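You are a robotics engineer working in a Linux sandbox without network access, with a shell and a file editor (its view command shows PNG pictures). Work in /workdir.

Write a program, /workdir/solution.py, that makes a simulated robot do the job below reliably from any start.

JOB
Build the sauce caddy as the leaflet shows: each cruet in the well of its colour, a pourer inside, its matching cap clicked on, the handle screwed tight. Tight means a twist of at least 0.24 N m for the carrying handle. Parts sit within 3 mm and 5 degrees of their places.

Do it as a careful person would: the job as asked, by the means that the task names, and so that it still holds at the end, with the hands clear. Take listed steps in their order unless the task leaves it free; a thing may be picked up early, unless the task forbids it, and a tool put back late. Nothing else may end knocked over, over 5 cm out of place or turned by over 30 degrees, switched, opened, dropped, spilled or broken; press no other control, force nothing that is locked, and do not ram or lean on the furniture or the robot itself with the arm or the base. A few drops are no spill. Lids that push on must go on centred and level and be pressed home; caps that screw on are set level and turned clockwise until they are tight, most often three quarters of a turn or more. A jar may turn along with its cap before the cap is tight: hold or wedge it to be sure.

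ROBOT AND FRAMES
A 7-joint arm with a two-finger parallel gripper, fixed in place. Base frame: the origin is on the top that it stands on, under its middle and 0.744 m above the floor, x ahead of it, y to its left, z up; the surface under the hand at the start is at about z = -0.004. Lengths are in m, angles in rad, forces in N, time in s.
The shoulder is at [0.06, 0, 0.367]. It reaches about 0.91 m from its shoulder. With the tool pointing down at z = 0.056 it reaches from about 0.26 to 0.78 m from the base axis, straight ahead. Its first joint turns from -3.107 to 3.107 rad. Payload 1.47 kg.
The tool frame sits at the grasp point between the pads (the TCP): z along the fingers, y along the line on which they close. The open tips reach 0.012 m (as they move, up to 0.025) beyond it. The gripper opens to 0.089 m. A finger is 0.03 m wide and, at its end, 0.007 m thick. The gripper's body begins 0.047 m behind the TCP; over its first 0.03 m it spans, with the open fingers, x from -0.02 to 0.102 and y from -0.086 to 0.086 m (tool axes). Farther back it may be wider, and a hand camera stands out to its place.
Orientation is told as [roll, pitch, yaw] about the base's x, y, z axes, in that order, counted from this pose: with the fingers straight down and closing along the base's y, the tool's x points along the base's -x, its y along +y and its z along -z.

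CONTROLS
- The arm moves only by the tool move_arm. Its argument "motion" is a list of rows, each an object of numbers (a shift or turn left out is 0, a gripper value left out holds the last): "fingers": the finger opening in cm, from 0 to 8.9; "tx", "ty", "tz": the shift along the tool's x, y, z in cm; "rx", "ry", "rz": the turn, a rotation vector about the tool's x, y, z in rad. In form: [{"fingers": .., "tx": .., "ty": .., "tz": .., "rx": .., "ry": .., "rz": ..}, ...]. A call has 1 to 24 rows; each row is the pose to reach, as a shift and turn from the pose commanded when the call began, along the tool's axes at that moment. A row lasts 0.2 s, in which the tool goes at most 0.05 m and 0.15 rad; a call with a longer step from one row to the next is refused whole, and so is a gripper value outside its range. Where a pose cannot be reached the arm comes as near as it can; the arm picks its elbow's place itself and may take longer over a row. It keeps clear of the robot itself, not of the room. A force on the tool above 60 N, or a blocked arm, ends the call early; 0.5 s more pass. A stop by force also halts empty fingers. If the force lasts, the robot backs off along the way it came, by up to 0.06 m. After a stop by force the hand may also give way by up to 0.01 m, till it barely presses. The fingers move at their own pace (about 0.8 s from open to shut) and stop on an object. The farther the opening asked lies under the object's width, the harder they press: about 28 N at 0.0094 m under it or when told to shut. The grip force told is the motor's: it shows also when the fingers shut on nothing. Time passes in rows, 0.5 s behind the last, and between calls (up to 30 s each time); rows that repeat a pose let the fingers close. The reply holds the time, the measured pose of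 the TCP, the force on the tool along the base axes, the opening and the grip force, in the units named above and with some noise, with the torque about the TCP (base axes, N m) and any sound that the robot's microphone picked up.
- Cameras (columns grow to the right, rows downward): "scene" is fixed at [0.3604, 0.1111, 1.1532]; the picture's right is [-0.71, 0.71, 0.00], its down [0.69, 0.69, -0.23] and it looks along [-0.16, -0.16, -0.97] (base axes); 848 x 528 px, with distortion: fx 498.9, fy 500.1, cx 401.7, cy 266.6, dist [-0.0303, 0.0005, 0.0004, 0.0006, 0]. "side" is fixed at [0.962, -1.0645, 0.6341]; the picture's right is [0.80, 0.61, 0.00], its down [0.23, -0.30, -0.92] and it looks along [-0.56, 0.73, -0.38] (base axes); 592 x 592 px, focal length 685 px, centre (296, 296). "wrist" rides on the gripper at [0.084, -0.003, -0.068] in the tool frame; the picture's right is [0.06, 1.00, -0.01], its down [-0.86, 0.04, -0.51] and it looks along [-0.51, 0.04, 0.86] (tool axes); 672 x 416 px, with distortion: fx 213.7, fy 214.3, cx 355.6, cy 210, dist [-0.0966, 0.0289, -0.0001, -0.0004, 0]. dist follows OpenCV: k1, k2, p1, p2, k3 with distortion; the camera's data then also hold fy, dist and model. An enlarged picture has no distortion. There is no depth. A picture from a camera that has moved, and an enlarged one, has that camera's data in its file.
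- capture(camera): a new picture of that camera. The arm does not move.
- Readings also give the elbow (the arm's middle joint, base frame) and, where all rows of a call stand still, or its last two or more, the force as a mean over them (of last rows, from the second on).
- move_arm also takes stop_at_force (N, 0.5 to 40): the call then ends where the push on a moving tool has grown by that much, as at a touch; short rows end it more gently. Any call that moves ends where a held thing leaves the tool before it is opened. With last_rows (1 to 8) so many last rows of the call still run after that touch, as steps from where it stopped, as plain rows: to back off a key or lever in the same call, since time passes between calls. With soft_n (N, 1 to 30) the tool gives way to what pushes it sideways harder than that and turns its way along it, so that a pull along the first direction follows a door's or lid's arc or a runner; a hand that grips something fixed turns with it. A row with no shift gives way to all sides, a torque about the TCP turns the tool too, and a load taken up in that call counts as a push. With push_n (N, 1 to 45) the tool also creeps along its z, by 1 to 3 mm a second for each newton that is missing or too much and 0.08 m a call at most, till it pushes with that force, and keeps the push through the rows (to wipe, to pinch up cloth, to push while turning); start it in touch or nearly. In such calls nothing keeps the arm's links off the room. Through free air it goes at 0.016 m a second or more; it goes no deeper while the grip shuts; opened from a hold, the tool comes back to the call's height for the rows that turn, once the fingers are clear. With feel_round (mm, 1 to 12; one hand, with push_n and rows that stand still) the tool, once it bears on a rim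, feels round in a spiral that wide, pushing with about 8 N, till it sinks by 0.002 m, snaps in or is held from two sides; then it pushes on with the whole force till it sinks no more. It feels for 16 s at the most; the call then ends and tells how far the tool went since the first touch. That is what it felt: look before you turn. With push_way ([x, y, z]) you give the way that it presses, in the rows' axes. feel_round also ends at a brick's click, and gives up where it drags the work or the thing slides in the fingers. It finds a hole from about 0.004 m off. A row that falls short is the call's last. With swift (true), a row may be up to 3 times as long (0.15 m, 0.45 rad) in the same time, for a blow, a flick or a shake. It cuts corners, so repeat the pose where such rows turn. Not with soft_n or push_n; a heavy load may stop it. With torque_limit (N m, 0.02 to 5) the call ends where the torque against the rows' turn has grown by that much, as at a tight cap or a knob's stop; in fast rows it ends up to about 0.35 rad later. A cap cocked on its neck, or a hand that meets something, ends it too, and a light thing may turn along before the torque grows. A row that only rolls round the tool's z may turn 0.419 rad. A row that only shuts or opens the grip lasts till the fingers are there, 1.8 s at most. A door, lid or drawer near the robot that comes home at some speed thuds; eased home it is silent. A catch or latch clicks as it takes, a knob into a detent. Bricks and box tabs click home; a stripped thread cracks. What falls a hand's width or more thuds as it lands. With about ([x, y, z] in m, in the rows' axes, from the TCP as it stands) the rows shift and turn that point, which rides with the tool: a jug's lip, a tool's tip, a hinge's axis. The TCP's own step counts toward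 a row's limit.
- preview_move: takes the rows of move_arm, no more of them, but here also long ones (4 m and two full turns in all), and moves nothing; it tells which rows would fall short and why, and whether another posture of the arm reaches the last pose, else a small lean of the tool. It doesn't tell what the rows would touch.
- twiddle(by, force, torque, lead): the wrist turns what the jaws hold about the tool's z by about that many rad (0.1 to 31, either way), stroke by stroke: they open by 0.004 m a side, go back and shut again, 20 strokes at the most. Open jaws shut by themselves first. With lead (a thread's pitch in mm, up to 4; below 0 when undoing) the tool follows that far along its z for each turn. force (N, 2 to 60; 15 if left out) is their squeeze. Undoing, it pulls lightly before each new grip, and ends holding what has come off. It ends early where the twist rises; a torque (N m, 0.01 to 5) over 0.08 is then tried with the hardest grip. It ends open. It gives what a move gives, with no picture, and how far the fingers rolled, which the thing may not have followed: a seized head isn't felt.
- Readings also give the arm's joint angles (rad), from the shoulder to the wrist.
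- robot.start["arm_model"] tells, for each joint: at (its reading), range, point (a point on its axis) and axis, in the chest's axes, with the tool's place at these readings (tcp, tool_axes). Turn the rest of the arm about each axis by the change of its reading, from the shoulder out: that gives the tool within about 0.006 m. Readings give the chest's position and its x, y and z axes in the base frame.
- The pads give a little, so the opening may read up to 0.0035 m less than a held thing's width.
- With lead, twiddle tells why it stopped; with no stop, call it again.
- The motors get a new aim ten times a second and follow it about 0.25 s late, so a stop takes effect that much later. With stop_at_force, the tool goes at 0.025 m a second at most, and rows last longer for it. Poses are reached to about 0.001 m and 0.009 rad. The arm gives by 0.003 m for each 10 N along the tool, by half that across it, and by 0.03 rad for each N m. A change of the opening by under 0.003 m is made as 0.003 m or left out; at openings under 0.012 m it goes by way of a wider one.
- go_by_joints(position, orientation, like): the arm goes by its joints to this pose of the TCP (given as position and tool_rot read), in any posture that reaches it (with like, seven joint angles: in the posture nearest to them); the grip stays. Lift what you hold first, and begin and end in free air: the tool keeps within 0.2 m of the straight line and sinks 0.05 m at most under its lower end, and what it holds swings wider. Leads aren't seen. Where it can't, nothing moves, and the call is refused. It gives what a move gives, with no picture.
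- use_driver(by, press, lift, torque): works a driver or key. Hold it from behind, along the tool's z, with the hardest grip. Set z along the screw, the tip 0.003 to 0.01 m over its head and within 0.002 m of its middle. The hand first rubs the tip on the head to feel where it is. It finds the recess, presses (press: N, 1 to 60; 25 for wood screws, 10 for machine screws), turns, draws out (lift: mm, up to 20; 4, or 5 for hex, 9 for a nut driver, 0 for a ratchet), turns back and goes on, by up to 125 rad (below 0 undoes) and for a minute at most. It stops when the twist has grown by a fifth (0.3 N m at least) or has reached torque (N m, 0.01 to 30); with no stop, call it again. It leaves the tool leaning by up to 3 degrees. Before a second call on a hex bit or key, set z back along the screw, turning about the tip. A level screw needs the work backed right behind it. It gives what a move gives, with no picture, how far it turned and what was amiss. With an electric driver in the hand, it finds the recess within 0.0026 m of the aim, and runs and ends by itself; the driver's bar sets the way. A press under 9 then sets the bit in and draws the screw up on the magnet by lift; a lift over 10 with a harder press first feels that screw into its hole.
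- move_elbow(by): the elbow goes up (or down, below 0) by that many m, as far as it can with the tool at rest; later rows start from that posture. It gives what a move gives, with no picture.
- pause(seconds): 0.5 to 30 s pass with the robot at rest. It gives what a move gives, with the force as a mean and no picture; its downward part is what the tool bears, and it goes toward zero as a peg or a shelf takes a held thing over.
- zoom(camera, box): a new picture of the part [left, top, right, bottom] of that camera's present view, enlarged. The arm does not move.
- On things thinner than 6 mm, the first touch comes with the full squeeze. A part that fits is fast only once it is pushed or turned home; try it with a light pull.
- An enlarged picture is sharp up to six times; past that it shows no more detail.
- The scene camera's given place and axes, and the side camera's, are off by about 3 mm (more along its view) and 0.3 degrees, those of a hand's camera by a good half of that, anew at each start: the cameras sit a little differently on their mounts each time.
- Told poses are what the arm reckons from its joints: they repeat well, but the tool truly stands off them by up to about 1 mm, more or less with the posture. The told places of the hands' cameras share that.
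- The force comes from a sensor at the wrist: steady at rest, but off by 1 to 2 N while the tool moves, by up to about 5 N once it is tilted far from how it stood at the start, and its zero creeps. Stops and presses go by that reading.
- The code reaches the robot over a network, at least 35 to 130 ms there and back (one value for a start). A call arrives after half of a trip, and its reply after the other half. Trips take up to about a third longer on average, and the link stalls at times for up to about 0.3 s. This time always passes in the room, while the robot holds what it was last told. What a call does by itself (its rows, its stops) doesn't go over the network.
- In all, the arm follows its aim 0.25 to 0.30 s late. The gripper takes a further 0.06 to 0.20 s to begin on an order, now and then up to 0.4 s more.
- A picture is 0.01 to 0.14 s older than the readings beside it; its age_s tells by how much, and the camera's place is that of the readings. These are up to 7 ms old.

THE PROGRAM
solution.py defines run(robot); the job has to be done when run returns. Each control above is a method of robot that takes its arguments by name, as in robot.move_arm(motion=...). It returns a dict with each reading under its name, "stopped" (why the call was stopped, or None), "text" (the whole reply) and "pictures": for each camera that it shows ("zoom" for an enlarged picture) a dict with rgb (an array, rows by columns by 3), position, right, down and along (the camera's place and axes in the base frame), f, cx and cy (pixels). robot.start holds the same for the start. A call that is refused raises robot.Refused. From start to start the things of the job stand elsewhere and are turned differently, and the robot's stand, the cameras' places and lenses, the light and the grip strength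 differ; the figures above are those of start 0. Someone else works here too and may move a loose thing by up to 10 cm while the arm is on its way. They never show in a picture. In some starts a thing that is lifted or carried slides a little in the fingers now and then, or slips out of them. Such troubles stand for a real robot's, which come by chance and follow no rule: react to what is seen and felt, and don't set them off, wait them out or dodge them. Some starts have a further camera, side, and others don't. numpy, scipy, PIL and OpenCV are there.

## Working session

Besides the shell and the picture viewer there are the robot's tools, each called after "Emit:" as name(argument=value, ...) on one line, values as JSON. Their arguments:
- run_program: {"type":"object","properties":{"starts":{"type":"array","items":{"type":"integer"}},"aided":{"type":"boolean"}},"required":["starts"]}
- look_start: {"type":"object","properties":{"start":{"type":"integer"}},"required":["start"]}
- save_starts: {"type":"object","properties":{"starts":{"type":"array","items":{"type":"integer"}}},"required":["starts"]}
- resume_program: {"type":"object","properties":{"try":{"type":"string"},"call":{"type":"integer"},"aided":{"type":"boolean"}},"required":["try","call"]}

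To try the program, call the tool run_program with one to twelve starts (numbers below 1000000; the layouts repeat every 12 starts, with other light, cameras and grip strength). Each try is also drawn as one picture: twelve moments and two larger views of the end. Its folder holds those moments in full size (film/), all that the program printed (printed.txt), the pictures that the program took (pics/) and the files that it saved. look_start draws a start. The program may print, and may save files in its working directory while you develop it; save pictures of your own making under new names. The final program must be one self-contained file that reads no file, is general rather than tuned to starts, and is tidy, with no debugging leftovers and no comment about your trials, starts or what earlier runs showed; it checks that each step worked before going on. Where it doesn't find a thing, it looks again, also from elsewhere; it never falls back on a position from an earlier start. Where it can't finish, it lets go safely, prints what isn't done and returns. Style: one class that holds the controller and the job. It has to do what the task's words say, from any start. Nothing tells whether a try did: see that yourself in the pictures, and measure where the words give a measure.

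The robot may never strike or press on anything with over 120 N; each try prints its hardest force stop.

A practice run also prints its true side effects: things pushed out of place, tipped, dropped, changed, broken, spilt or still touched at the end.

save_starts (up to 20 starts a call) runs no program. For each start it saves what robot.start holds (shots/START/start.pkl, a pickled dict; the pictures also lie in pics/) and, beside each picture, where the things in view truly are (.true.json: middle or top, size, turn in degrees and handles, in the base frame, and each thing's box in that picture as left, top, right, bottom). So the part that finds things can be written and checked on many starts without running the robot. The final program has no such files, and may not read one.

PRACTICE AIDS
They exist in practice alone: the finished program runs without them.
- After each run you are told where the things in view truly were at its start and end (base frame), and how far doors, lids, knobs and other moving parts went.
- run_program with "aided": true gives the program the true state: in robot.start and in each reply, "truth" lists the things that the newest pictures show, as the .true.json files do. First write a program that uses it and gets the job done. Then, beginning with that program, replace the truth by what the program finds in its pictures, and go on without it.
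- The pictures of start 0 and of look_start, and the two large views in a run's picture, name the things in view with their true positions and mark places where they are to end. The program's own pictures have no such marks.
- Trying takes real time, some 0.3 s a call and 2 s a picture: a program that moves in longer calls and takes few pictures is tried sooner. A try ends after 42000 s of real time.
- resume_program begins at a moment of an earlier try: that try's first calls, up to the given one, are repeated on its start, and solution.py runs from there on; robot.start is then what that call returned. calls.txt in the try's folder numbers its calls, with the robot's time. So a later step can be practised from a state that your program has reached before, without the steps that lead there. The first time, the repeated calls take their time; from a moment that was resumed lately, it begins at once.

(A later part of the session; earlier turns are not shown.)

```bash
cd /workdir && cat src/10_head.py src/20_arm.py
```

```text
"""Builds the sauce caddy: sleeve, cruets, guard, handle, pourers and caps, in the leaflet's order.

Every part is a set of turned solids whose edges are fitted to enlarged pictures of the wrist
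camera. Poses are 4 x 4 matrices in the base frame; a part's origin is the middle of its foot.
"""
import itertools
import re
from types import SimpleNamespace

import cv2
import numpy as np
from scipy import ndimage
from scipy.optimize import linear_sum_assignment
from scipy.spatial import ConvexHull
from scipy.spatial.transform import Rotation

COLOURS = ("green", "red", "yellow", "black", "white")
FIFTH = 2 * np.pi / 5

# The kit's proportions in mm; its true size is measured. A solid has an outer wall and a bore,
# both as (radius, height) from the foot up, and the circles that show as edges (rims).
WELL_CIRCLE = 58.0
WELLS = [(WELL_CIRCLE * np.cos(k * FIFTH), WELL_CIRCLE * np.sin(k * FIFTH)) for k in range(5)]
SHAPES = {
    "base": [dict(wall=[(88.5, 0), (88.5, 16.8), (87.4, 18.7)], rims=[(87.8, 18.4)]),
             dict(wall=[(4, 18.7), (4, 72.5), (2.8, 74)], rims=[(2.8, 74)])]
            + [dict(at=at, wall=[(26.3, 18.7), (26.3, 25.9)], bore=[(21.8, 18.7), (21.8, 24.6), (23.2, 25.9)],
                    rims=[(26.3, 18.8), (26.3, 25.9), (21.8, 18.8), (21.8, 24.6)]) for at in WELLS],
    "guard": [dict(wall=[(11, 0), (11, 16)], bore=[(4.5, 0), (4.5, 16)], rims=[(10.9, 16), (4.5, 16)])]
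             + [dict(at=at, wall=[(26.8, 0), (26.8, 5.1)], bore=[(23, 0), (23, 5.1)],
                     rims=[(26.8, 5.1), (23, 5.1)]) for at in WELLS],
    "sleeve": [dict(wall=[(9, 0), (9, 25.5), (8.5, 26)], bore=[(5.7, 0), (4.65, 1.2), (4.65, 24.8), (5.7, 26)],
                    rims=[(9, 0.8), (8.8, 25.8), (4.65, 24.8), (4.65, 1.2)])],
    "cruet": [dict(wall=[(20, 0), (21, 1.5), (21, 46.5), (19.9, 50), (11.8, 60), (11.8, 76)],
                   bore=[(8.2, 20), (8.2, 74.7), (9.4, 76)],
                   rims=[(20.9, 1.4), (11.7, 75.7), (8.2, 74.7)])],
    "pourer": [dict(wall=[(7.7, 0), (7.7, 10), (11.4, 10), (11.4, 18), (4.8, 18), (2.9, 29)],
                    rims=[(7.7, 1), (11.4, 10), (11.4, 18), (4.8, 18), (2.9, 29), (1.4, 29)])],
    "cap": [dict(wall=[(16, 0), (16, 31.5), (14.5, 33)], bore=[(13, 0), (12.3, 1), (12.3, 30)],
                 rims=[(16, 0.3), (12.3, 1), (15.8, 31.7)])],
    "handle": [dict(wall=[(14, 0), (14, 4), (8, 9), (8, 62), (10, 62), (16.8, 70), (16.8, 82), (11.7, 90)],
                    bore=[(5, 0), (4.3, 1), (4.3, 20)], rims=[(14, 0), (14, 4), (10, 62), (11.7, 90)])],
}
# The ways a part can rest on the table: its axis' tilt in degrees, and the height (mm) of its plainest edges.
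RESTS = {
    "base": [(0, 24), (0, 49), (0, 93.5), (0, 118)],
    "guard": [(0, 5)],
    "sleeve": [(0, 25.5), (90, 9)],
    "cruet": [(0, 75.3), (90, 21)],
    "pourer": [(0, 18), (68, 10), (90, 11), (128, 8)],
    "cap": [(0, 32), (90, 16), (180, 32.5)],
    "handle": [(87.5, 15), (0, 90), (180, 90)],
}
# Paint against the table beside it: redness, yellowness and lightness, as logarithms of ratios.
PAINTS = {"green": (-0.4, 0.15, -0.45), "red": (0.65, 0.45, -0.45), "yellow": (0.17, 0.95, -0.15),
          "black": (0.0, 0.05, -0.75), "white": (0.0, 0.07, 0.25)}
# Heights in mm over a part's foot: where it is gripped (and how wide it is there) and how low the fingertips go.
# seat is the height of its foot in the finished caddy; from entry above that it can touch what it goes onto,
# and from guided above it, it may be let go. The fingers then open by spare (m), which is enough to shed
# a light part that clings to a pad. span (m) is how much a picture of it takes in.
HANDLING = {
    "sleeve": SimpleNamespace(grip=17, width=18, tips=8, seat=18, entry=56, guided=25, spare=0.012, span=0.085),
    "cruet": SimpleNamespace(grip=38, width=42, tips=28, seat=18, entry=7, guided=3.5, spare=0.012, span=0.12),
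    "guard": SimpleNamespace(grip=12, width=22, tips=6.5, seat=44, entry=30, guided=10, spare=0.012, span=0.2),
    "handle": SimpleNamespace(grip=76, width=32.5, tips=62, seat=60, entry=14, guided=9, spare=0.012, span=0.14),
    "pourer": SimpleNamespace(grip=14, width=22.8, tips=7, seat=84, entry=10, guided=6, spare=0.028, span=0.085),
    "cap": SimpleNamespace(grip=23, width=32, tips=14, seat=86, entry=27, guided=4, spare=0.012, span=0.085),
}
STEPS = ([("sleeve", None)] + [("cruet", colour) for colour in COLOURS] + [("guard", None), ("handle", None)]
         + [("pourer", colour) for colour in COLOURS] + [("cap", colour) for colour in COLOURS])
# The least score of a fit that is believed.
PLAIN = {"base": 0.38, "guard": 0.55, "sleeve": 0.5, "cruet": 0.45, "pourer": 0.5, "cap": 0.5, "handle": 0.45}
LEAFLET_HEIGHT, LEAFLET_SLOPE = 0.72, np.pi / 3  # as a share of its width, and in rad

SHOULDER, SHOULDER_HEIGHT = np.array([0.06, 0.0]), 0.367
UPPER_ARM, FOREARM, ELBOW_CROOK = 0.298, 0.351, 0.177
SWAY = 0.15  # how far the upper arm may lean back
FINGERS_DOWN = np.diag([-1.0, 1.0, -1.0, 1.0])
UP = np.array([0.0, 0.0, 1.0])
LOOKOUT_HEIGHT = 0.35
WIDEST = 0.089
SIDEWAYS_GIVE = 0.0002  # m for each newton
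TWISTS = np.linspace(-2.85, 2.85, 39)
DETOUR = 12.0  # the awkwardness from which it pays to set a part down and grip it anew
GRAZING = 100.0  # the awkwardness of a pose that may just touch something: a last resort
FACET = np.pi / 4  # the handle's head has eight sides
STROKE, WOUND_BACK = 4 * FACET, -2.0
TIGHT = 0.24  # N m
# A finger's stretches: from and to how far behind its tip, and how thick.
FINGER = ((0, 0.017, 0.007), (0.017, 0.04, 0.0115), (0.04, 0.054, 0.018), (0.054, 0.067, 0.028))
JAWS = ((-0.015, -0.045, -0.047), (0.015, 0.045, 0.025))  # the box that the fingertips sweep as they close
CORNERS = np.array([(x, y, z) for x in (0, 1) for y in (0, 1) for z in (0, 1)])


class CaddyBuilder:
    """The arm's controller, its eyes and the job."""

    def __init__(self, robot):
        self.robot, self.troubles = robot, (RuntimeError, InterruptedError, ValueError, robot.Refused)
        self.parts, self.base, self.wells = [], None, {}
        self.held = self.grip = None
        self.snapped, self.sprung, self.knocks, self.offers = False, np.zeros(3), 0, 0
        self.read(robot.start)
        self.mount_fix, self.scale, self.table = np.eye(4), 1.0, -0.004
        self.first_view = self.view_of(robot.start["pictures"]["wrist"])
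        self.overviews, self.table_tints, self.work_area, self.roomy_places = [], None, None, None
        self.leaflet, self.tried = np.zeros((0, 3)), []

    # ------------------------------------------------------------------ geometry

    @staticmethod
    def frame(shift=(0, 0, 0), turn=(0, 0, 0)):
        pose = np.eye(4)
        pose[:3, :3] = cv2.Rodrigues(np.array(turn, float))[0]
        pose[:3, 3] = shift
        return pose

    @staticmethod
    def apply(pose, points):
        return np.asarray(points) @ pose[:3, :3].T + pose[:3, 3]

    @staticmethod
    def wrap(angle, period=2 * np.pi):
        return (angle + period / 2) % period - period / 2

    @staticmethod
    def bearing(position):
        return np.arctan2(position[1] - SHOULDER[1], position[0] - SHOULDER[0])

    def tool_pose(self, position, twist, lean=0.0):
        """At twist 0 the camera is on the side away from the robot; a lean above 0 raises the camera."""
        yaw = self.bearing(position) + np.pi - twist
        return self.frame(position, yaw * UP) @ FINGERS_DOWN @ self.frame(turn=(0, lean, 0))

    def stance(self, pose):
        """A tool pose as x, y, z, twist and lean."""
        twist = self.wrap(self.bearing(pose[:3, 3]) + np.pi - np.arctan2(-pose[0, 1], pose[1, 1]))
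        return np.array([*pose[:3, 3], twist, np.arctan2(pose[2, 0], -pose[2, 2])])

    @staticmethod
    def wrist_radius(stance):
        """About how far the wrist is from the shoulder, as seen from above."""
        x, y, _, twist, lean = stance
        return np.hypot(x - SHOULDER[0], y - SHOULDER[1]) - 0.25 * np.sin(lean) * np.cos(twist)

    @staticmethod
    def arm_shape(stance):
        """How far the forearm's end is from the shoulder, and how far the upper arm leans back behind it."""
        x, y, z, twist, lean = stance
        axis = np.array([np.sin(lean) * np.cos(twist), np.sin(lean) * np.sin(twist), -np.cos(lean)])
        wrist = np.array([np.hypot(x - SHOULDER[0], y - SHOULDER[1]), 0 * z, z - SHOULDER_HEIGHT]) - 0.247 * axis
        to_elbow = np.array([-wrist[0], -wrist[1], UPPER_ARM - wrist[2]])
        offset = to_elbow - axis * (to_elbow * axis).sum(0)
        end = wrist + 0.076 * offset / np.linalg.norm(offset, axis=0)
        reach = np.linalg.norm(end, axis=0)
        spread = np.arccos(np.clip((UPPER_ARM ** 2 + reach ** 2 - FOREARM ** 2) / (2 * UPPER_ARM * reach), -1, 1))
        return reach, -UPPER_ARM * np.cos(np.minimum(np.arcsin(end[2] / reach) + spread + ELBOW_CROOK, np.pi))

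    def kept_out(self, stances, least_radii=0.0):
        """Stances moved away from the shoulder until the upper arm stays out of the unseen room behind it."""
        outward = np.zeros_like(stances)
        outward[:, :2] = (stances[:, :2] - SHOULDER) / np.linalg.norm(stances[:, :2] - SHOULDER, axis=1)[:, None]
        shifts = np.maximum(least_radii - self.wrist_radius(stances.T), 0) + np.arange(0, 0.3, 0.003)[:, None]
        options = stances + shifts[..., None] * outward
        return options[(self.arm_shape(options.T)[1] < SWAY).argmax(1), np.arange(len(stances))]

    def raised(self, pose, by):
        return self.frame(by * UP) @ pose

    def backed(self, pose, by):
        return pose @ self.frame(-by * UP)

    # ------------------------------------------------------------------ the arm

    def read(self, reply):
        """Takes in the readings; a part that has left the fingers interrupts whatever was under way."""
        self.reply, self.gap = reply, reply["grip_width"]
        self.joints, self.force = np.array(reply["joint angles"]), np.array(reply["contact_force"])
        self.knocks += "leant on" in reply["text"]
        self.snapped |= bool(re.search(r"heard:.*(snap|click)", reply["text"]))
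        turn = Rotation.from_euler("xyz", reply["tool_rot"]).as_rotvec()
        self.tool = self.frame(reply["position"], turn) @ FINGERS_DOWN
        if self.held:
            part = self.held
            part.pose = self.tool @ self.grip
            if self.gap < self.width(part.kind, self.grip) - 0.007:
                self.held, part.lost = None, True
                part.pose = self.resting(part.kind, self.middle(part))
                raise InterruptedError(f"the {part.kind} slipped out of the fingers")

    def rows(self, poses, opening=None):
        rows, turn = [], np.zeros(3)
        for step in np.linalg.inv(self.tool) @ np.array(poses):
            short = Rotation.from_matrix(step[:3, :3]).as_rotvec()
            long = short * (1 - 2 * np.pi / max(np.linalg.norm(short), 1e-9))
            turn = short if np.linalg.norm(short - turn) < np.pi else long
            values = np.r_[100 * step[:3, 3], turn].round(6).tolist()
            rows.append(dict(zip(("tx", "ty", "tz", "rx", "ry", "rz"), values)))
            if opening is not None:
                rows[-1]["fingers"] = round(100 * float(np.clip(opening, 0, WIDEST)), 3)
        return rows

    def follow(self, poses, opening=None, **options):
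        """Moves through the poses, one a row, and tells whether the tool got to the last."""
        for first in range(0, len(poses), 24):
            batch = poses[first:first + 24]
            self.read(self.robot.move_arm(motion=self.rows(batch, opening), **options))
            if self.reply["stopped"] or np.linalg.norm((self.tool - batch[-1])[:3] * [0.1, 0.1, 0.1, 1]) > 0.007:
                return False
        return True

    def path(self, start, goal, step=0.045):
        """Poses a row apart between two stances.

        The hand stands straight while it twists, which keeps the wrist from flipping over,
        and its line bends to keep the wrist off the shoulder.
        """
        straightened = np.array([1, 1, 1, 1, np.clip(1.5 - 3 * abs(goal[3] - start[3]), 0, 1)])
        stances = np.linspace(start * straightened, goal * straightened, 120)
        radii = np.linspace(self.wrist_radius(start), self.wrist_radius(goal), 120)
        stances = np.vstack([start, self.kept_out(stances, np.minimum(radii, 0.21 + 0.36 * stances[:, 2])),
                             self.kept_out(goal[None])])
        steps = np.diff(stances, axis=0)
        turns = np.hypot(np.diff(self.bearing(stances.T)) - steps[:, 3], steps[:, 4]) / np.clip(3 * step, 0.06, 0.13)
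        gone = np.r_[0, np.cumsum(np.maximum(np.linalg.norm(steps[:, :3], axis=1) / step, turns))]
        marks = np.linspace(0, gone[-1], int(gone[-1]) + 2)[1:]
        stances = np.column_stack([np.interp(marks, gone, column) for column in stances.T])
        return [self.tool_pose(stance[:3], *stance[3:]) for stance in stances]

    def move(self, goal, step=0.045, opening=None, **options):
        return self.follow(self.path(self.stance(self.tool), self.stance(goal), step), opening, **options)

    def go(self, goal, step=0.045, opening=None, **options):
        """A move that has to arrive."""
        if not self.move(goal, step, opening, **options):
            self.follow([self.tool] * 3)
            self.blocked()

    def blocked(self):
        """Interrupts the work, and counts heavily against taking the same way again."""
        self.tried += self.tried[-1:] * 15
        raise InterruptedError("the hand did not get where it was sent")

    def roll(self, by, step=0.4, **options):
        """Turns the hand about its own axis, clockwise as seen from behind it."""
        angles = np.linspace(0, by, int(abs(by) / step) + 2)[1:]
        return self.follow([self.tool @ self.frame(turn=angle * UP) for angle in angles], **options)

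    def set_fingers(self, opening):
        self.follow([self.tool], opening)

    def press(self, force):
        """Bears straight down in small steps, until the force is reached or something snaps in or gives way."""
        start = self.tool[:3, 3]
        while self.force[2] < force and not self.snapped and start[2] - self.tool[2, 3] < 0.005:
            goal = self.frame([*(start - self.tool[:3, 3] + SIDEWAYS_GIVE * self.force)[:2], -0.002]) @ self.tool
            if not self.follow([goal]) or self.sprung[2] < -0.03:
                break
            self.sprung += (goal - self.tool)[:3, 3]

    def ease_off(self):
        """Takes back what the arm has given in pressing, so that it doesn't spring when it comes free."""
        sprung, self.sprung = self.sprung, np.zeros(3)
        if sprung.any():
            self.follow([self.frame(-sprung) @ self.tool])

    def crossing(self, start, goal):
        """The path between two stances; a twist that would sweep far out of the work area is made further in."""
        direct = self.path(start, goal, 0.02)
        corners = self.corners(self.hand_boxes(self.gap))
        out = np.maximum([self.beyond_work_area(self.apply(pose, corners)).max() for pose in direct], 0.03)
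        stops = [start, goal]
        if (out - np.maximum(np.minimum.accumulate(out), np.minimum.accumulate(out[::-1])[::-1])).max() > 0.015:
            places = np.linspace((start + goal)[:2] / 2, self.base.pose[:2, 3], 12)
            place = places[(self.beyond_work_area(places) < -0.075).argmax()]
            stops[1:1] = self.kept_out(np.array([[*place, max(start[2], goal[2]), stop[3], 0] for stop in stops]))
        return [pose for leg in itertools.pairwise(stops) for pose in self.path(*leg, 0.024 if self.held else 0.04)]

    def route(self, goal):
        """Up, across and down, no higher than it takes to pass over what stands in the way."""
        points, boxes, floor = self.obstacles(self.held), np.r_[self.hand_boxes(WIDEST), [JAWS]], 0.105
        if self.held:
            load = self.apply(np.linalg.inv(self.tool), self.surface(self.held))
            boxes = np.r_[self.hand_boxes(self.gap), [[load.min(0), load.max(0)]]]
            floor = 0.02 + max(self.length(part.kind) for part in self.parts[1:] if part.seat is None)
        hanging = -min((self.corners(boxes) @ pose[2, :3]).min() for pose in (self.tool, goal))
        start, goal = self.stance(self.tool), self.stance(goal)
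        for height in self.table + hanging + np.arange(min(floor, 0.105), 0.26, 0.015):
            begin, end = self.kept_out(np.array([[x, y, max(height, z), *turn] for x, y, z, *turn in (start, goal)]))
            across = self.crossing(begin, end)
            room = self.clearance(across, boxes, points)
            if room.min() > 0.01 and room[2:-3].min(initial=1) > 0.02:
                break
        return [self.path(start, begin), across, self.path(end, goal)]

    def reachable(self, poses):
        keep = np.unique(np.linspace(0, len(poses) - 1, 24).round().astype(int))
        reply = self.robot.preview_move(motion=self.rows([poses[k] for k in keep]))
        return not re.search(r"would fall short: row", reply["text"])

    def cruise(self, poses, opening=None, **options):
        """Follows poses through free air, keeping the posture, and tells whether the tool got to the last."""
        stances = np.array([self.stance(pose) for pose in poses]).T
        swing = np.cumsum(abs(np.diff(self.bearing(stances))) + 0.25 * abs(self.wrap(np.diff(stances[3]))))
        marks = np.linspace(0, swing.max(initial=0), int(swing.max(initial=0) / 0.5) + 2)[1:-1]
        for stretch in np.split(np.array(poses), np.unique(np.searchsorted(swing, marks)) + 1):
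            start = self.stance(self.tool)
            if not self.follow(stretch, opening, **options):
                self.follow(self.path(self.stance(self.tool), start, 0.02)[:2])
                return False
            self.keep_posture()
        return True

    def travel(self, goal, opening=None):
        """Goes over the work to a pose, feeling its way if something unknown may stand there."""
        self.unflip()
        up, across, down = self.route(goal)
        care = {"stop_at_force": 12} if self.doubt(goal[None], self.hand_boxes(self.gap))[0] > 3 else {}
        if abs(up[-1] - self.tool).max() > 0.005:
            self.go(up[-1], 0.03)
        if not self.cruise(across, opening, **care):
            self.blocked()
        if abs(down[-1] - across[-1]).max() > 0.005:
            self.go(down[-1], 0.03, **care)

    def get_ready(self):
        """Brings the hand ahead of the robot, high up, with the wrist untwisted."""
        start = self.stance(self.tool)
        start[3] = self.joints[6] + self.wrap(start[3] - self.joints[6])
        high = np.r_[start[:2], LOOKOUT_HEIGHT, start[3:]]
        self.cruise(self.path(start, high) + self.path(high, np.array([0.39, 0, LOOKOUT_HEIGHT, 0, 0])), WIDEST)

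    def change_posture(self, like):
        """Takes the posture nearest to some joint angles, with the tool where it is."""
        try:
            self.read(self.robot.go_by_joints(position=list(self.reply["position"]),
                                              orientation=list(self.reply["tool_rot"]), like=list(map(float, like))))
        except self.robot.Refused:
            pass

    def keep_posture(self):
        """Swings the elbow, which wanders sideways as the hand moves, back over the line to the wrist."""
        swing = np.inf
        while 0.28 < abs(self.joints[2]) < abs(swing) - 0.1:
            swing = self.joints[2]
            self.change_posture(self.joints + np.clip(swing, -0.45, 0.45) * np.array([1, 0, -1, 0, 0, 0, 0]))

    def unflip(self):
        """Turns the wrist back, high over a roomy place, if it has flipped over."""
        if abs(self.joints[4]) > np.pi / 2 and self.joints[5] < -0.2:
            start = self.stance(self.tool)
            high, place = np.r_[start[:2], max(start[2], 0.25), start[3:]], self.roomy_place(start)
            if self.cruise(self.path(start, high) + self.path(high, np.r_[place, LOOKOUT_HEIGHT, start[3], 0])):
                self.change_posture([self.bearing(place), -0.4, 0, 2.4, 0, 1.2, start[3]])

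    # ------------------------------------------------------------------ room for the hand

    @staticmethod
    def tip_reach(gap):
        """How far the fingertips, which swing on links, reach beyond the tool's origin."""
        return np.sqrt(0.055 ** 2 - (gap / 2 - 0.0085) ** 2) - 0.03

    def finger_boxes(self, gap):
        """The fingers with their links, and the palm, as boxes (low and high corner in the tool's frame)."""
        tip = self.tip_reach(gap)
        finger = np.array([[(-0.015, gap / 2, tip - far), (0.015, gap / 2 + thick, tip - near)]
                           for near, far, thick in FINGER])
        return np.sort(np.r_[finger, finger * [1, -1, 1], [[(-0.02, -0.045, -0.085), (0.03, 0.045, -0.047)]]], axis=1)

    def hand_boxes(self, gap):
        """The fingers, followed by the bulky boxes: the outer links, the camera, the gripper's body and the wrist."""
        bulge = 0.054 + 0.36 * gap
        return np.r_[self.finger_boxes(gap),
                     [[(-0.018, -bulge, -0.085), (0.018, bulge, self.tip_reach(gap) - 0.066)],
                      [(0.02, -0.032, -0.11), (0.112, 0.032, -0.044)],
                      [(-0.055, -0.05, -0.17), (0.07, 0.05, -0.072)],
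                      [(-0.055, -0.055, -0.3), (0.055, 0.055, -0.17)]]]

    @staticmethod
    def corners(boxes):
        return (boxes[:, :1] + CORNERS * (boxes[:, 1:] - boxes[:, :1])).reshape(-1, 3)

    def surface(self, part):
        """Points spread over a part's outside."""
        points = []
        for solid in SHAPES[part.kind]:
            wall, (x, y) = np.array(solid["wall"]), solid.get("at", (0, 0))
            between = np.arange(wall[0, 1] + 8, wall[-1, 1], 10)
            for radius, height in [*wall, *zip(np.interp(between, wall[:, 1], wall[:, 0]), between)]:
                angle = np.linspace(0, 2 * np.pi, 6 + int(radius / 2), endpoint=False)
                points.append(np.column_stack([x + radius * np.cos(angle), y + radius * np.sin(angle),
                                               np.full_like(angle, height)]))
        return self.apply(part.pose, np.vstack(points) * self.scale * 1e-3)

    def obstacles(self, but=None):
        return np.vstack([self.leaflet] + [self.surface(part) for part in self.parts if part is not but])

    @staticmethod
    def clearance(poses, boxes, points):
        """For each tool pose, how far the boxes stay from the points (below 0: how deep they cut in)."""
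        middles, halves = boxes.mean(1), (boxes[:, 1] - boxes[:, 0]) / 2
        low, high = boxes.min((0, 1)) - 0.04, boxes.max((0, 1)) + 0.04
        least = []
        for pose in poses:
            local = (points - pose[:3, 3]) @ pose[:3, :3]
            outside = abs(local[((local > low) & (local < high)).all(1), None] - middles) - halves
            distances = np.linalg.norm(np.maximum(outside, 0), axis=2) + np.minimum(outside.max(2), 0)
            least.append(distances.min(initial=0.04))
        return np.array(least)

    def beyond_work_area(self, points):
        return (points[..., :2] @ self.work_area[:, :2].T + self.work_area[:, 2]).max(-1)

    def seen_free(self, points):
        """Which of a (rows, columns, 3) array of points have bare table behind them in some overview."""
        return np.any([self.in_sight(view, points) & (self.sample(view.bare, self.project(view, points)) > 0.5)
                       for view in self.overviews], axis=0)

    def roomy_place(self, near):
        return self.roomy_places[np.linalg.norm(self.roomy_places - near[:2], axis=1).argmin()]

    def doubt(self, poses, boxes):
        """For each tool pose, how far the hand goes where walls or foreign things might stand."""
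        corners = self.corners(boxes) @ np.swapaxes(poses[:, :3, :3], 1, 2) + poses[:, None, :3, 3]
        heights, bulky = corners[..., 2] - self.table, np.arange(8 * len(boxes)) >= 8 * len(boxes) - 32
        beyond = self.beyond_work_area(corners)
        unknown = (beyond > 0) | (np.linalg.norm(corners[..., :2] - SHOULDER, axis=2) < 0.2)
        unseen = ~self.seen_free(corners) & np.where(bulky, heights < 0.2, unknown & (heights < 0.03))
        weights = 0.25 + 3 * unknown * np.maximum(1 - heights / 0.08, 0)
        return ((weights * unseen).sum(1) + 40 * np.maximum(beyond[:, bulky].max(1) - 0.05, 0)
                + np.where((heights < np.where(bulky, 0.008, 0.001)).any(1), np.inf, 0))

    def strain(self, poses):
        """For each tool pose, how much the arm has to fold up, stretch or twist."""
        stances = np.array([self.stance(pose) for pose in poses]).T
        twist, lean = stances[3:]
        reach = self.arm_shape(stances)[0]
        outward = np.sin(lean) * np.cos(twist) - self.wrist_radius(stances)
        folded, stretched, twisted = np.maximum(0.2 - reach, 0), np.maximum(reach - 0.6, 0), abs(twist) - 2.4
        return (60 * folded + 100 * np.maximum(folded - 0.03, 0) + 60 * stretched + 15 * np.maximum(outward, 0)
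                + 4 * abs(lean) + 0.05 * abs(twist) + np.where(twisted > 0.5, np.inf, 2 * np.maximum(twisted, 0)))

    def awkwardness(self, poses, opening, part, back):
        """What speaks against each tool pose at a part; back(pose, by) gives the way out of it."""
        poses, boxes, points = np.array(poses), self.hand_boxes(opening), self.obstacles(part)
        cost = self.doubt(poses, boxes) + self.strain(poses)
        for pose in self.tried:
            cost += self.likeness(poses, pose)
        sway = self.arm_shape(np.array([self.stance(back(pose, 0.04)) for pose in poses]).T)[1]
        cost += np.where(sway > SWAY, np.inf, 60 * np.maximum(sway - SWAY + 0.05, 0))
        possible = np.isfinite(cost)
        room = np.min([self.clearance([back(pose, by) for pose in poses[possible]], boxes, points)
                       for by in (0, 0.03, 0.06, 0.1)], axis=0)
        cost[possible] += np.select([room < -0.003, room < 0.001], [np.inf, GRAZING * (2 - room / 0.001)],
                                    5 * np.maximum(1 - room / 0.02, 0) ** 2)
        return cost

    @staticmethod
    def likeness(poses, pose):
        return np.exp(-(((poses - pose) * [1, 1, 1, 20]) ** 2).sum((1, 2)) / 0.3)

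    def best_pose(self, poses, cost, back, hover):
        """The index of the cheapest tool pose that the arm can reach, coming from hover (m) away."""
        self.unflip()
        poses, cost = np.array(poses), np.array(cost)
        for _ in range(25):
            best = cost.argmin()
            if not np.isfinite(cost[best]):
                break
            over = back(poses[best], hover)
            way = sum(self.route(over), []) + self.path(self.stance(over), self.stance(poses[best]), 0.02)
            if self.reachable(way):
                self.tried.append(poses[best])
                return best
            cost += 1.5 * self.likeness(poses, poses[best])
            cost[best] = np.inf
        return None
```

```bash
cd /workdir && cat src/30_vision.py | head -250
```

```text
    # ------------------------------------------------------------------ pictures

    def view_of(self, picture):
        """A picture with its camera and its colour gradients."""
        told = np.eye(4)
        told[:3] = np.column_stack([picture[key] for key in ("right", "down", "along", "position")])
        rgb = np.ascontiguousarray(picture["rgb"], np.uint8)
        slopes = self.slopes(rgb)
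        grain = max(19.0, float(np.median(np.linalg.norm(slopes[0][::3, ::3], axis=2))))
        return SimpleNamespace(
            rgb=rgb, slopes=np.int16(slopes), grain=grain, field=self.edge_field(slopes, grain),
            told=told, tool=self.tool, gap=self.gap,
            focal=np.array([picture["f"], picture.get("fy", picture["f"])]),
            centre=np.array([picture["cx"], picture["cy"]]) - 0.5,
            dist=picture.get("dist"), size=np.array(rgb.shape[1::-1]))

    def look(self, point, span):
        """An enlarged picture of the wrist camera that is about span (m) high at the point."""
        whole = self.first_view
        point = self.apply(whole.tool @ np.linalg.inv(self.tool), point)
        power = np.clip(whole.size[1] / span / self.pixels_per_metre(whole, point), 1.05, 6)
        half = whole.size / power / 2
        middle = np.clip(self.project(whole, point), half, whole.size - half)
        reply = self.robot.zoom(camera="wrist", box=np.r_[middle - half, middle + half].tolist())
        return self.view_of(reply["pictures"]["zoom"])

    @staticmethod
    def slopes(rgb):
        """The colour gradients along the columns and the rows, in 64ths of a level for each pixel."""
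        smooth = cv2.GaussianBlur(np.float32(rgb), (0, 0), 0.7)
        return [cv2.Scharr(smooth, cv2.CV_32F, dx, 1 - dx, scale=2) for dx in (1, 0)]

    @staticmethod
    def edge_field(slopes, grain):
        """Per pixel, how plain an edge is (0 to 1) times the cosine and sine of twice its normal's angle."""
        gx, gy = slopes
        xx, yy, xy = (gx * gx).sum(2), (gy * gy).sum(2), (gx * gy).sum(2)
        size = np.sqrt(xx + yy)
        ridge = np.clip(size - cv2.GaussianBlur(size, (0, 0), 2.5) - 0.5 * grain, 0, None)
        plain = ridge / (ridge + 1.5 * grain + 0.1 * size) / (xx + yy + 1e-6)
        return cv2.GaussianBlur(np.dstack([(xx - yy) * plain, 2 * xy * plain]), (0, 0), 0.6)

    @staticmethod
    def sample(image, pixels):
        """The image's values at a (rows, columns, 2) array of pixel places."""
        return np.float32(cv2.remap(image, np.float32(pixels), None, cv2.INTER_LINEAR, borderMode=cv2.BORDER_REPLICATE))

    def camera(self, view):
        return view.told @ self.mount_fix

    def project(self, view, points, camera=None):
        camera = self.camera(view) if camera is None else camera
        local = (points - camera[:3, 3]) @ camera[:3, :3]
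        flat = local[..., :2] / np.maximum(local[..., 2:], 1e-3)
        if view.dist is not None:
            r2 = np.minimum((flat ** 2).sum(-1, keepdims=True), 4.0)
            flat = flat * (1 + r2 * (view.dist[0] + r2 * view.dist[1]))
        return flat * view.focal + view.centre

    def in_sight(self, view, points):
        """Which points lie inside the picture and are not hidden by the hand."""
        pixels = self.project(view, points)
        seen = ((pixels > 3) & (pixels < view.size - 4)).all(-1)
        to_tool = np.linalg.inv(view.tool)
        eye = self.apply(to_tool, self.camera(view)[:3, 3])
        rays = self.apply(to_tool, points) - eye + 1e-9
        for low, high in self.finger_boxes(view.gap):
            a, b = (low - 0.001 - eye) / rays, (high + 0.001 - eye) / rays
            enter, leave = np.minimum(a, b).max(-1), np.maximum(a, b).min(-1)
            seen &= ~((enter < leave) & (enter < 1) & (leave > 0))
        return seen

    # ------------------------------------------------------------------ edge models

    @staticmethod
    def solid_edges(solid, eye, pitch):
        """Points and directions along a solid's rims and its outline as seen from the eye (mm)."""
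        origin = np.array([*solid.get("at", (0, 0)), 0.0])
        eye = eye - origin
        points, ways = [], []
        profile = np.array([(0, solid["wall"][0][1]), *solid["wall"], (0, solid["wall"][-1][1])])
        bends = [(*profile[k], np.diff(profile[k - 1:k + 2], axis=0)) for k in range(1, len(profile) - 1)
                 if np.linalg.norm(profile[k] - solid["rims"], axis=1).min() > 5.5 and profile[k, 1] > 20]
        for radius, height, faces in [(*rim, None) for rim in solid["rims"]] + bends:
            angle = np.linspace(0, 2 * np.pi, max(12, int(2 * np.pi * radius / pitch)), endpoint=False)
            if faces is not None:
                outward = eye[0] * np.cos(angle) + eye[1] * np.sin(angle) - radius
                below, above = (dz * outward - dr * (eye[2] - height) for dr, dz in faces)
                angle = angle[below * above < 0]
            cos, sin = np.cos(angle), np.sin(angle)
            points.append(np.column_stack([radius * cos, radius * sin, np.full_like(cos, height)]))
            ways.append(np.column_stack([-sin, cos, 0 * cos]))
        for (r0, z0), (r1, z1) in zip(solid["wall"], solid["wall"][1:]):
            if z1 - z0 < 2:
                continue
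            grazing = (r0 + (r1 - r0) / (z1 - z0) * (eye[2] - z0)) / (np.hypot(*eye[:2]) + 1e-6)
            if abs(grazing) < 1:
                count = int(np.ceil((z1 - z0) * np.hypot(*eye[:2]) / np.linalg.norm(eye) / pitch))
                share = (np.arange(count)[:, None] + 0.5) / count
                for angle in np.arctan2(eye[1], eye[0]) + np.array([-1, 1]) * np.arccos(grazing):
                    a, b = (np.array([r * np.cos(angle), r * np.sin(angle), z]) for r, z in ((r0, z0), (r1, z1)))
                    points.append(a + share * (b - a))
                    ways.append(np.tile((b - a) / np.linalg.norm(b - a), (count, 1)))
        return np.vstack(points) + origin, np.vstack(ways)

    @staticmethod
    def hidden_by(kind, points, eye, skin=-0.15):
        """Which points a part hides from the eye; both in its own frame (mm)."""
        rays = eye - points
        rays /= np.linalg.norm(rays, axis=1, keepdims=True)
        steps = np.r_[0.8, 1.5, 2.5, np.arange(4, 30, 2.0), np.arange(30, 170, 4.0)]
        path = (points[:, None] + rays[:, None] * steps[:, None]).reshape(-1, 3)
        inside = np.zeros(len(path), bool)
        for solid in SHAPES[kind]:
            wall, (x, y) = np.array(solid["wall"]), solid.get("at", (0, 0))
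            near = np.flatnonzero((path[:, 2] > wall[0, 1] - skin) & (path[:, 2] < wall[-1, 1] + skin))
            radius, height = np.hypot(path[near, 0] - x, path[near, 1] - y), path[near, 2]
            solid_there = radius < np.interp(height, wall[:, 1], wall[:, 0]) + skin
            if "bore" in solid:
                bore = np.array(solid["bore"])
                solid_there &= radius > np.interp(height, bore[:, 1], bore[:, 0], -1, -1) - skin
            inside[near[solid_there]] = True
        return inside.reshape(len(points), len(steps)).any(1)

    def pieces(self, part):
        """A part by itself or, for the base, with all that has been put on it."""
        riders = [rider for rider in self.parts if part.kind == "base" and rider.seat is not None]
        return [part] + [SimpleNamespace(kind=rider.kind, pose=part.pose @ rider.seat) for rider in riders]

    def unhidden(self, points, lens, parts):
        """Which points none of the parts hides from the lens."""
        keep = np.ones(len(points), bool)
        for part in parts:
            if keep.any() and np.linalg.norm(part.pose[:2, 3] - points[:, :2].mean(0)) < 0.13:
                local = self.apply(np.linalg.inv(part.pose), np.vstack([lens, points[keep]])) / (self.scale * 1e-3)
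                keep[keep] = ~self.hidden_by(part.kind, local[1:], local[0], skin=0.3)
        return keep

    def edges_seen(self, view, part, others=()):
        """The edge points of a part that the view can show, their directions (part's frame, m) and their share."""
        unit, lens, pieces = self.scale * 1e-3, self.camera(view)[:3, 3], self.pieces(part)
        points, ways, count = [], [], 0
        for piece in pieces:
            eye = self.apply(np.linalg.inv(piece.pose), lens) / unit
            pitch = max(2.5 * np.linalg.norm(eye) / view.focal[0], 3.0 if len(SHAPES[part.kind]) > 1 else 0.7)
            own, along = map(np.vstack, zip(*(self.solid_edges(s, eye, pitch) for s in SHAPES[piece.kind])))
            world = self.apply(piece.pose, own * unit)
            keep = ~self.hidden_by(piece.kind, own, eye)
            keep[keep] = self.unhidden(world[keep], lens, [other for other in pieces if other is not piece])
            count += keep.sum()
            keep &= self.in_sight(view, world)
            keep[keep] = self.unhidden(world[keep], lens, others)
            points.append(world[keep])
            ways.append(along[keep] @ piece.pose[:3, :3].T)
        points = self.apply(np.linalg.inv(part.pose), np.vstack(points))
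        return points, np.vstack(ways) @ part.pose[:3, :3], len(points) / max(count, 1)

    def all_edges(self, part, lens):
        """A part's edge points and their directions in the base frame, whether hidden or not."""
        unit, points, ways = self.scale * 1e-3, [], []
        for piece in self.pieces(part):
            for solid in SHAPES[piece.kind]:
                own, along = self.solid_edges(solid, self.apply(np.linalg.inv(piece.pose), lens) / unit, 1.0)
                points.append(self.apply(piece.pose, own * unit))
                ways.append(along @ piece.pose[:3, :3].T)
        return np.vstack(points), np.vstack(ways)

    def pixels_per_metre(self, view, point):
        camera = self.camera(view)
        return view.focal[0] / max(0.02, (point - camera[:3, 3]) @ camera[:3, 2])

    def drawn(self, view, poses, points, ways):
        """Pixels and unit normals of a part's edges, for one pose or a stack of them."""
        turn = np.swapaxes(poses[..., :3, :3], -1, -2)
        world = points @ turn + poses[..., None, :3, 3]
        pixels = self.project(view, world)
        along = self.project(view, world + 1e-4 * ways @ turn) - pixels
        return pixels, along[..., ::-1] * [1, -1] / (np.linalg.norm(along, axis=-1, keepdims=True) + 1e-12)

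    def rate_poses(self, view, poses, points, ways, step):
        """How well each of many poses, about step (m) apart, lies on the picture's edges."""
        thin = slice(None, None, len(points) // 250 + 1)
        pixels, normals = self.drawn(view, poses, points[thin], ways[thin])
        blur = 0.4 * step * self.pixels_per_metre(view, self.apply(poses[0], points.mean(0)))
        field = self.sample(cv2.GaussianBlur(view.field, (0, 0), blur) if blur > 0.7 else view.field, pixels)
        nx, ny = normals[..., 0], normals[..., 1]
        return (field[..., 0] * (nx * nx - ny * ny) + field[..., 1] * 2 * nx * ny).mean(1)

    def match_edges(self, view, pose, points, ways, reach):
        """Looks across each model edge, about as far as reach (m), for the picture's edge."""
        pixels, normals = self.drawn(view, pose, points, ways)
        along = normals[:, ::-1] * [-1, 1]
        span = max(1.5, reach * self.pixels_per_metre(view, self.apply(pose, points.mean(0))))
        steps = np.arange(-np.ceil(span) - 3, np.ceil(span) + 4)
        probes = pixels[:, None] + normals[:, None] * steps[:, None]
        gx, gy = (sum(self.sample(slope, probes + k * along[:, None]) for k in (-1.5, 0, 1.5)) / 3
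                  for slope in view.slopes)
        across, lengthwise = (np.linalg.norm(gx * way[:, None, :1] + gy * way[:, None, 1:], axis=2)
                              for way in (normals, along))
        before, middle, after = across[:, 2:-4], across[:, 3:-3], across[:, 4:-2]
        plain = np.clip((middle - np.minimum(across[:, :-6], across[:, 6:])) / view.grain - 0.7, 0, None)
        plain = plain / (plain + 1.5)
        plain *= (middle >= before) & (middle > after) & (lengthwise[:, 3:-3] < 0.5 * middle)
        merit = plain * middle ** 0.25 * np.exp(-(steps[3:-3] / span) ** 2)
        pick = np.arange(len(points)), merit.argmax(1)
        bend = np.minimum(before[pick] - 2 * middle[pick] + after[pick], -1e-6)
        offsets = steps[3:-3][pick[1]] + np.clip(0.5 * (before[pick] - after[pick]) / bend, -0.5, 0.5)
        return SimpleNamespace(view=view, points=points, normals=normals,
                               pixels=pixels + normals * offsets[:, None],
                               weights=plain[pick] / (1 + (offsets / (0.7 * span)) ** 4))

    @staticmethod
    def solve(matches, draw, slack, values=None):
        """Least squares for the values that put draw(values, match) on the matched edges.

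        slack is each value's expected spread about zero.
        """
        slack = np.asarray(slack, float)
        values = np.zeros(len(slack)) if values is None else values
        for _ in range(2):
            normal, pull = np.eye(len(slack)), -values / slack
            for match in matches:
                miss, *nudged = (((match.pixels - draw(values + nudge, match)) * match.normals).sum(1)
                                 for nudge in [0, *np.diag(slack / 100)])
                slope = (miss - np.array(nudged)) * 100
                normal += (slope * match.weights / 9) @ slope.T
                pull += (slope * match.weights / 9) @ miss
            values = values + np.linalg.solve(normal, pull) * slack
        return values

    def fit(self, view, part, search=0.006, rise=0.0, tilt=0.0, others=(), trials=None, level=0.005):
        """Fits a part near its pose and gives a copy with the new pose and a score from 0 to 1.

        search is how far to slide it level first (unless trial poses are given); rise (m) and
        tilt (rad) are how far its height and its axis are expected to be off.
        """
        found = SimpleNamespace(**{**vars(part), "score": 0.0, "shown": 0.0, "match": None})
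        others = [other for other in others if other is not part]
        points, ways, _ = self.edges_seen(view, found, others)
        if len(points) < 12:
            return found
        step = max(0.0007, search / 10)
        if trials is None:
            offsets = np.arange(-round(search / step), round(search / step) + 1) * step
            trials = np.tile(part.pose, (len(offsets) ** 2, 1, 1))
            trials[:, :2, 3] += np.reshape(np.meshgrid(offsets, offsets), (2, -1)).T
        found.pose = start = trials[self.rate_poses(view, trials, points, ways, step).argmax()]
        points, ways, found.shown = self.edges_seen(view, found, others)
        if len(points) < 12:
            return found
```

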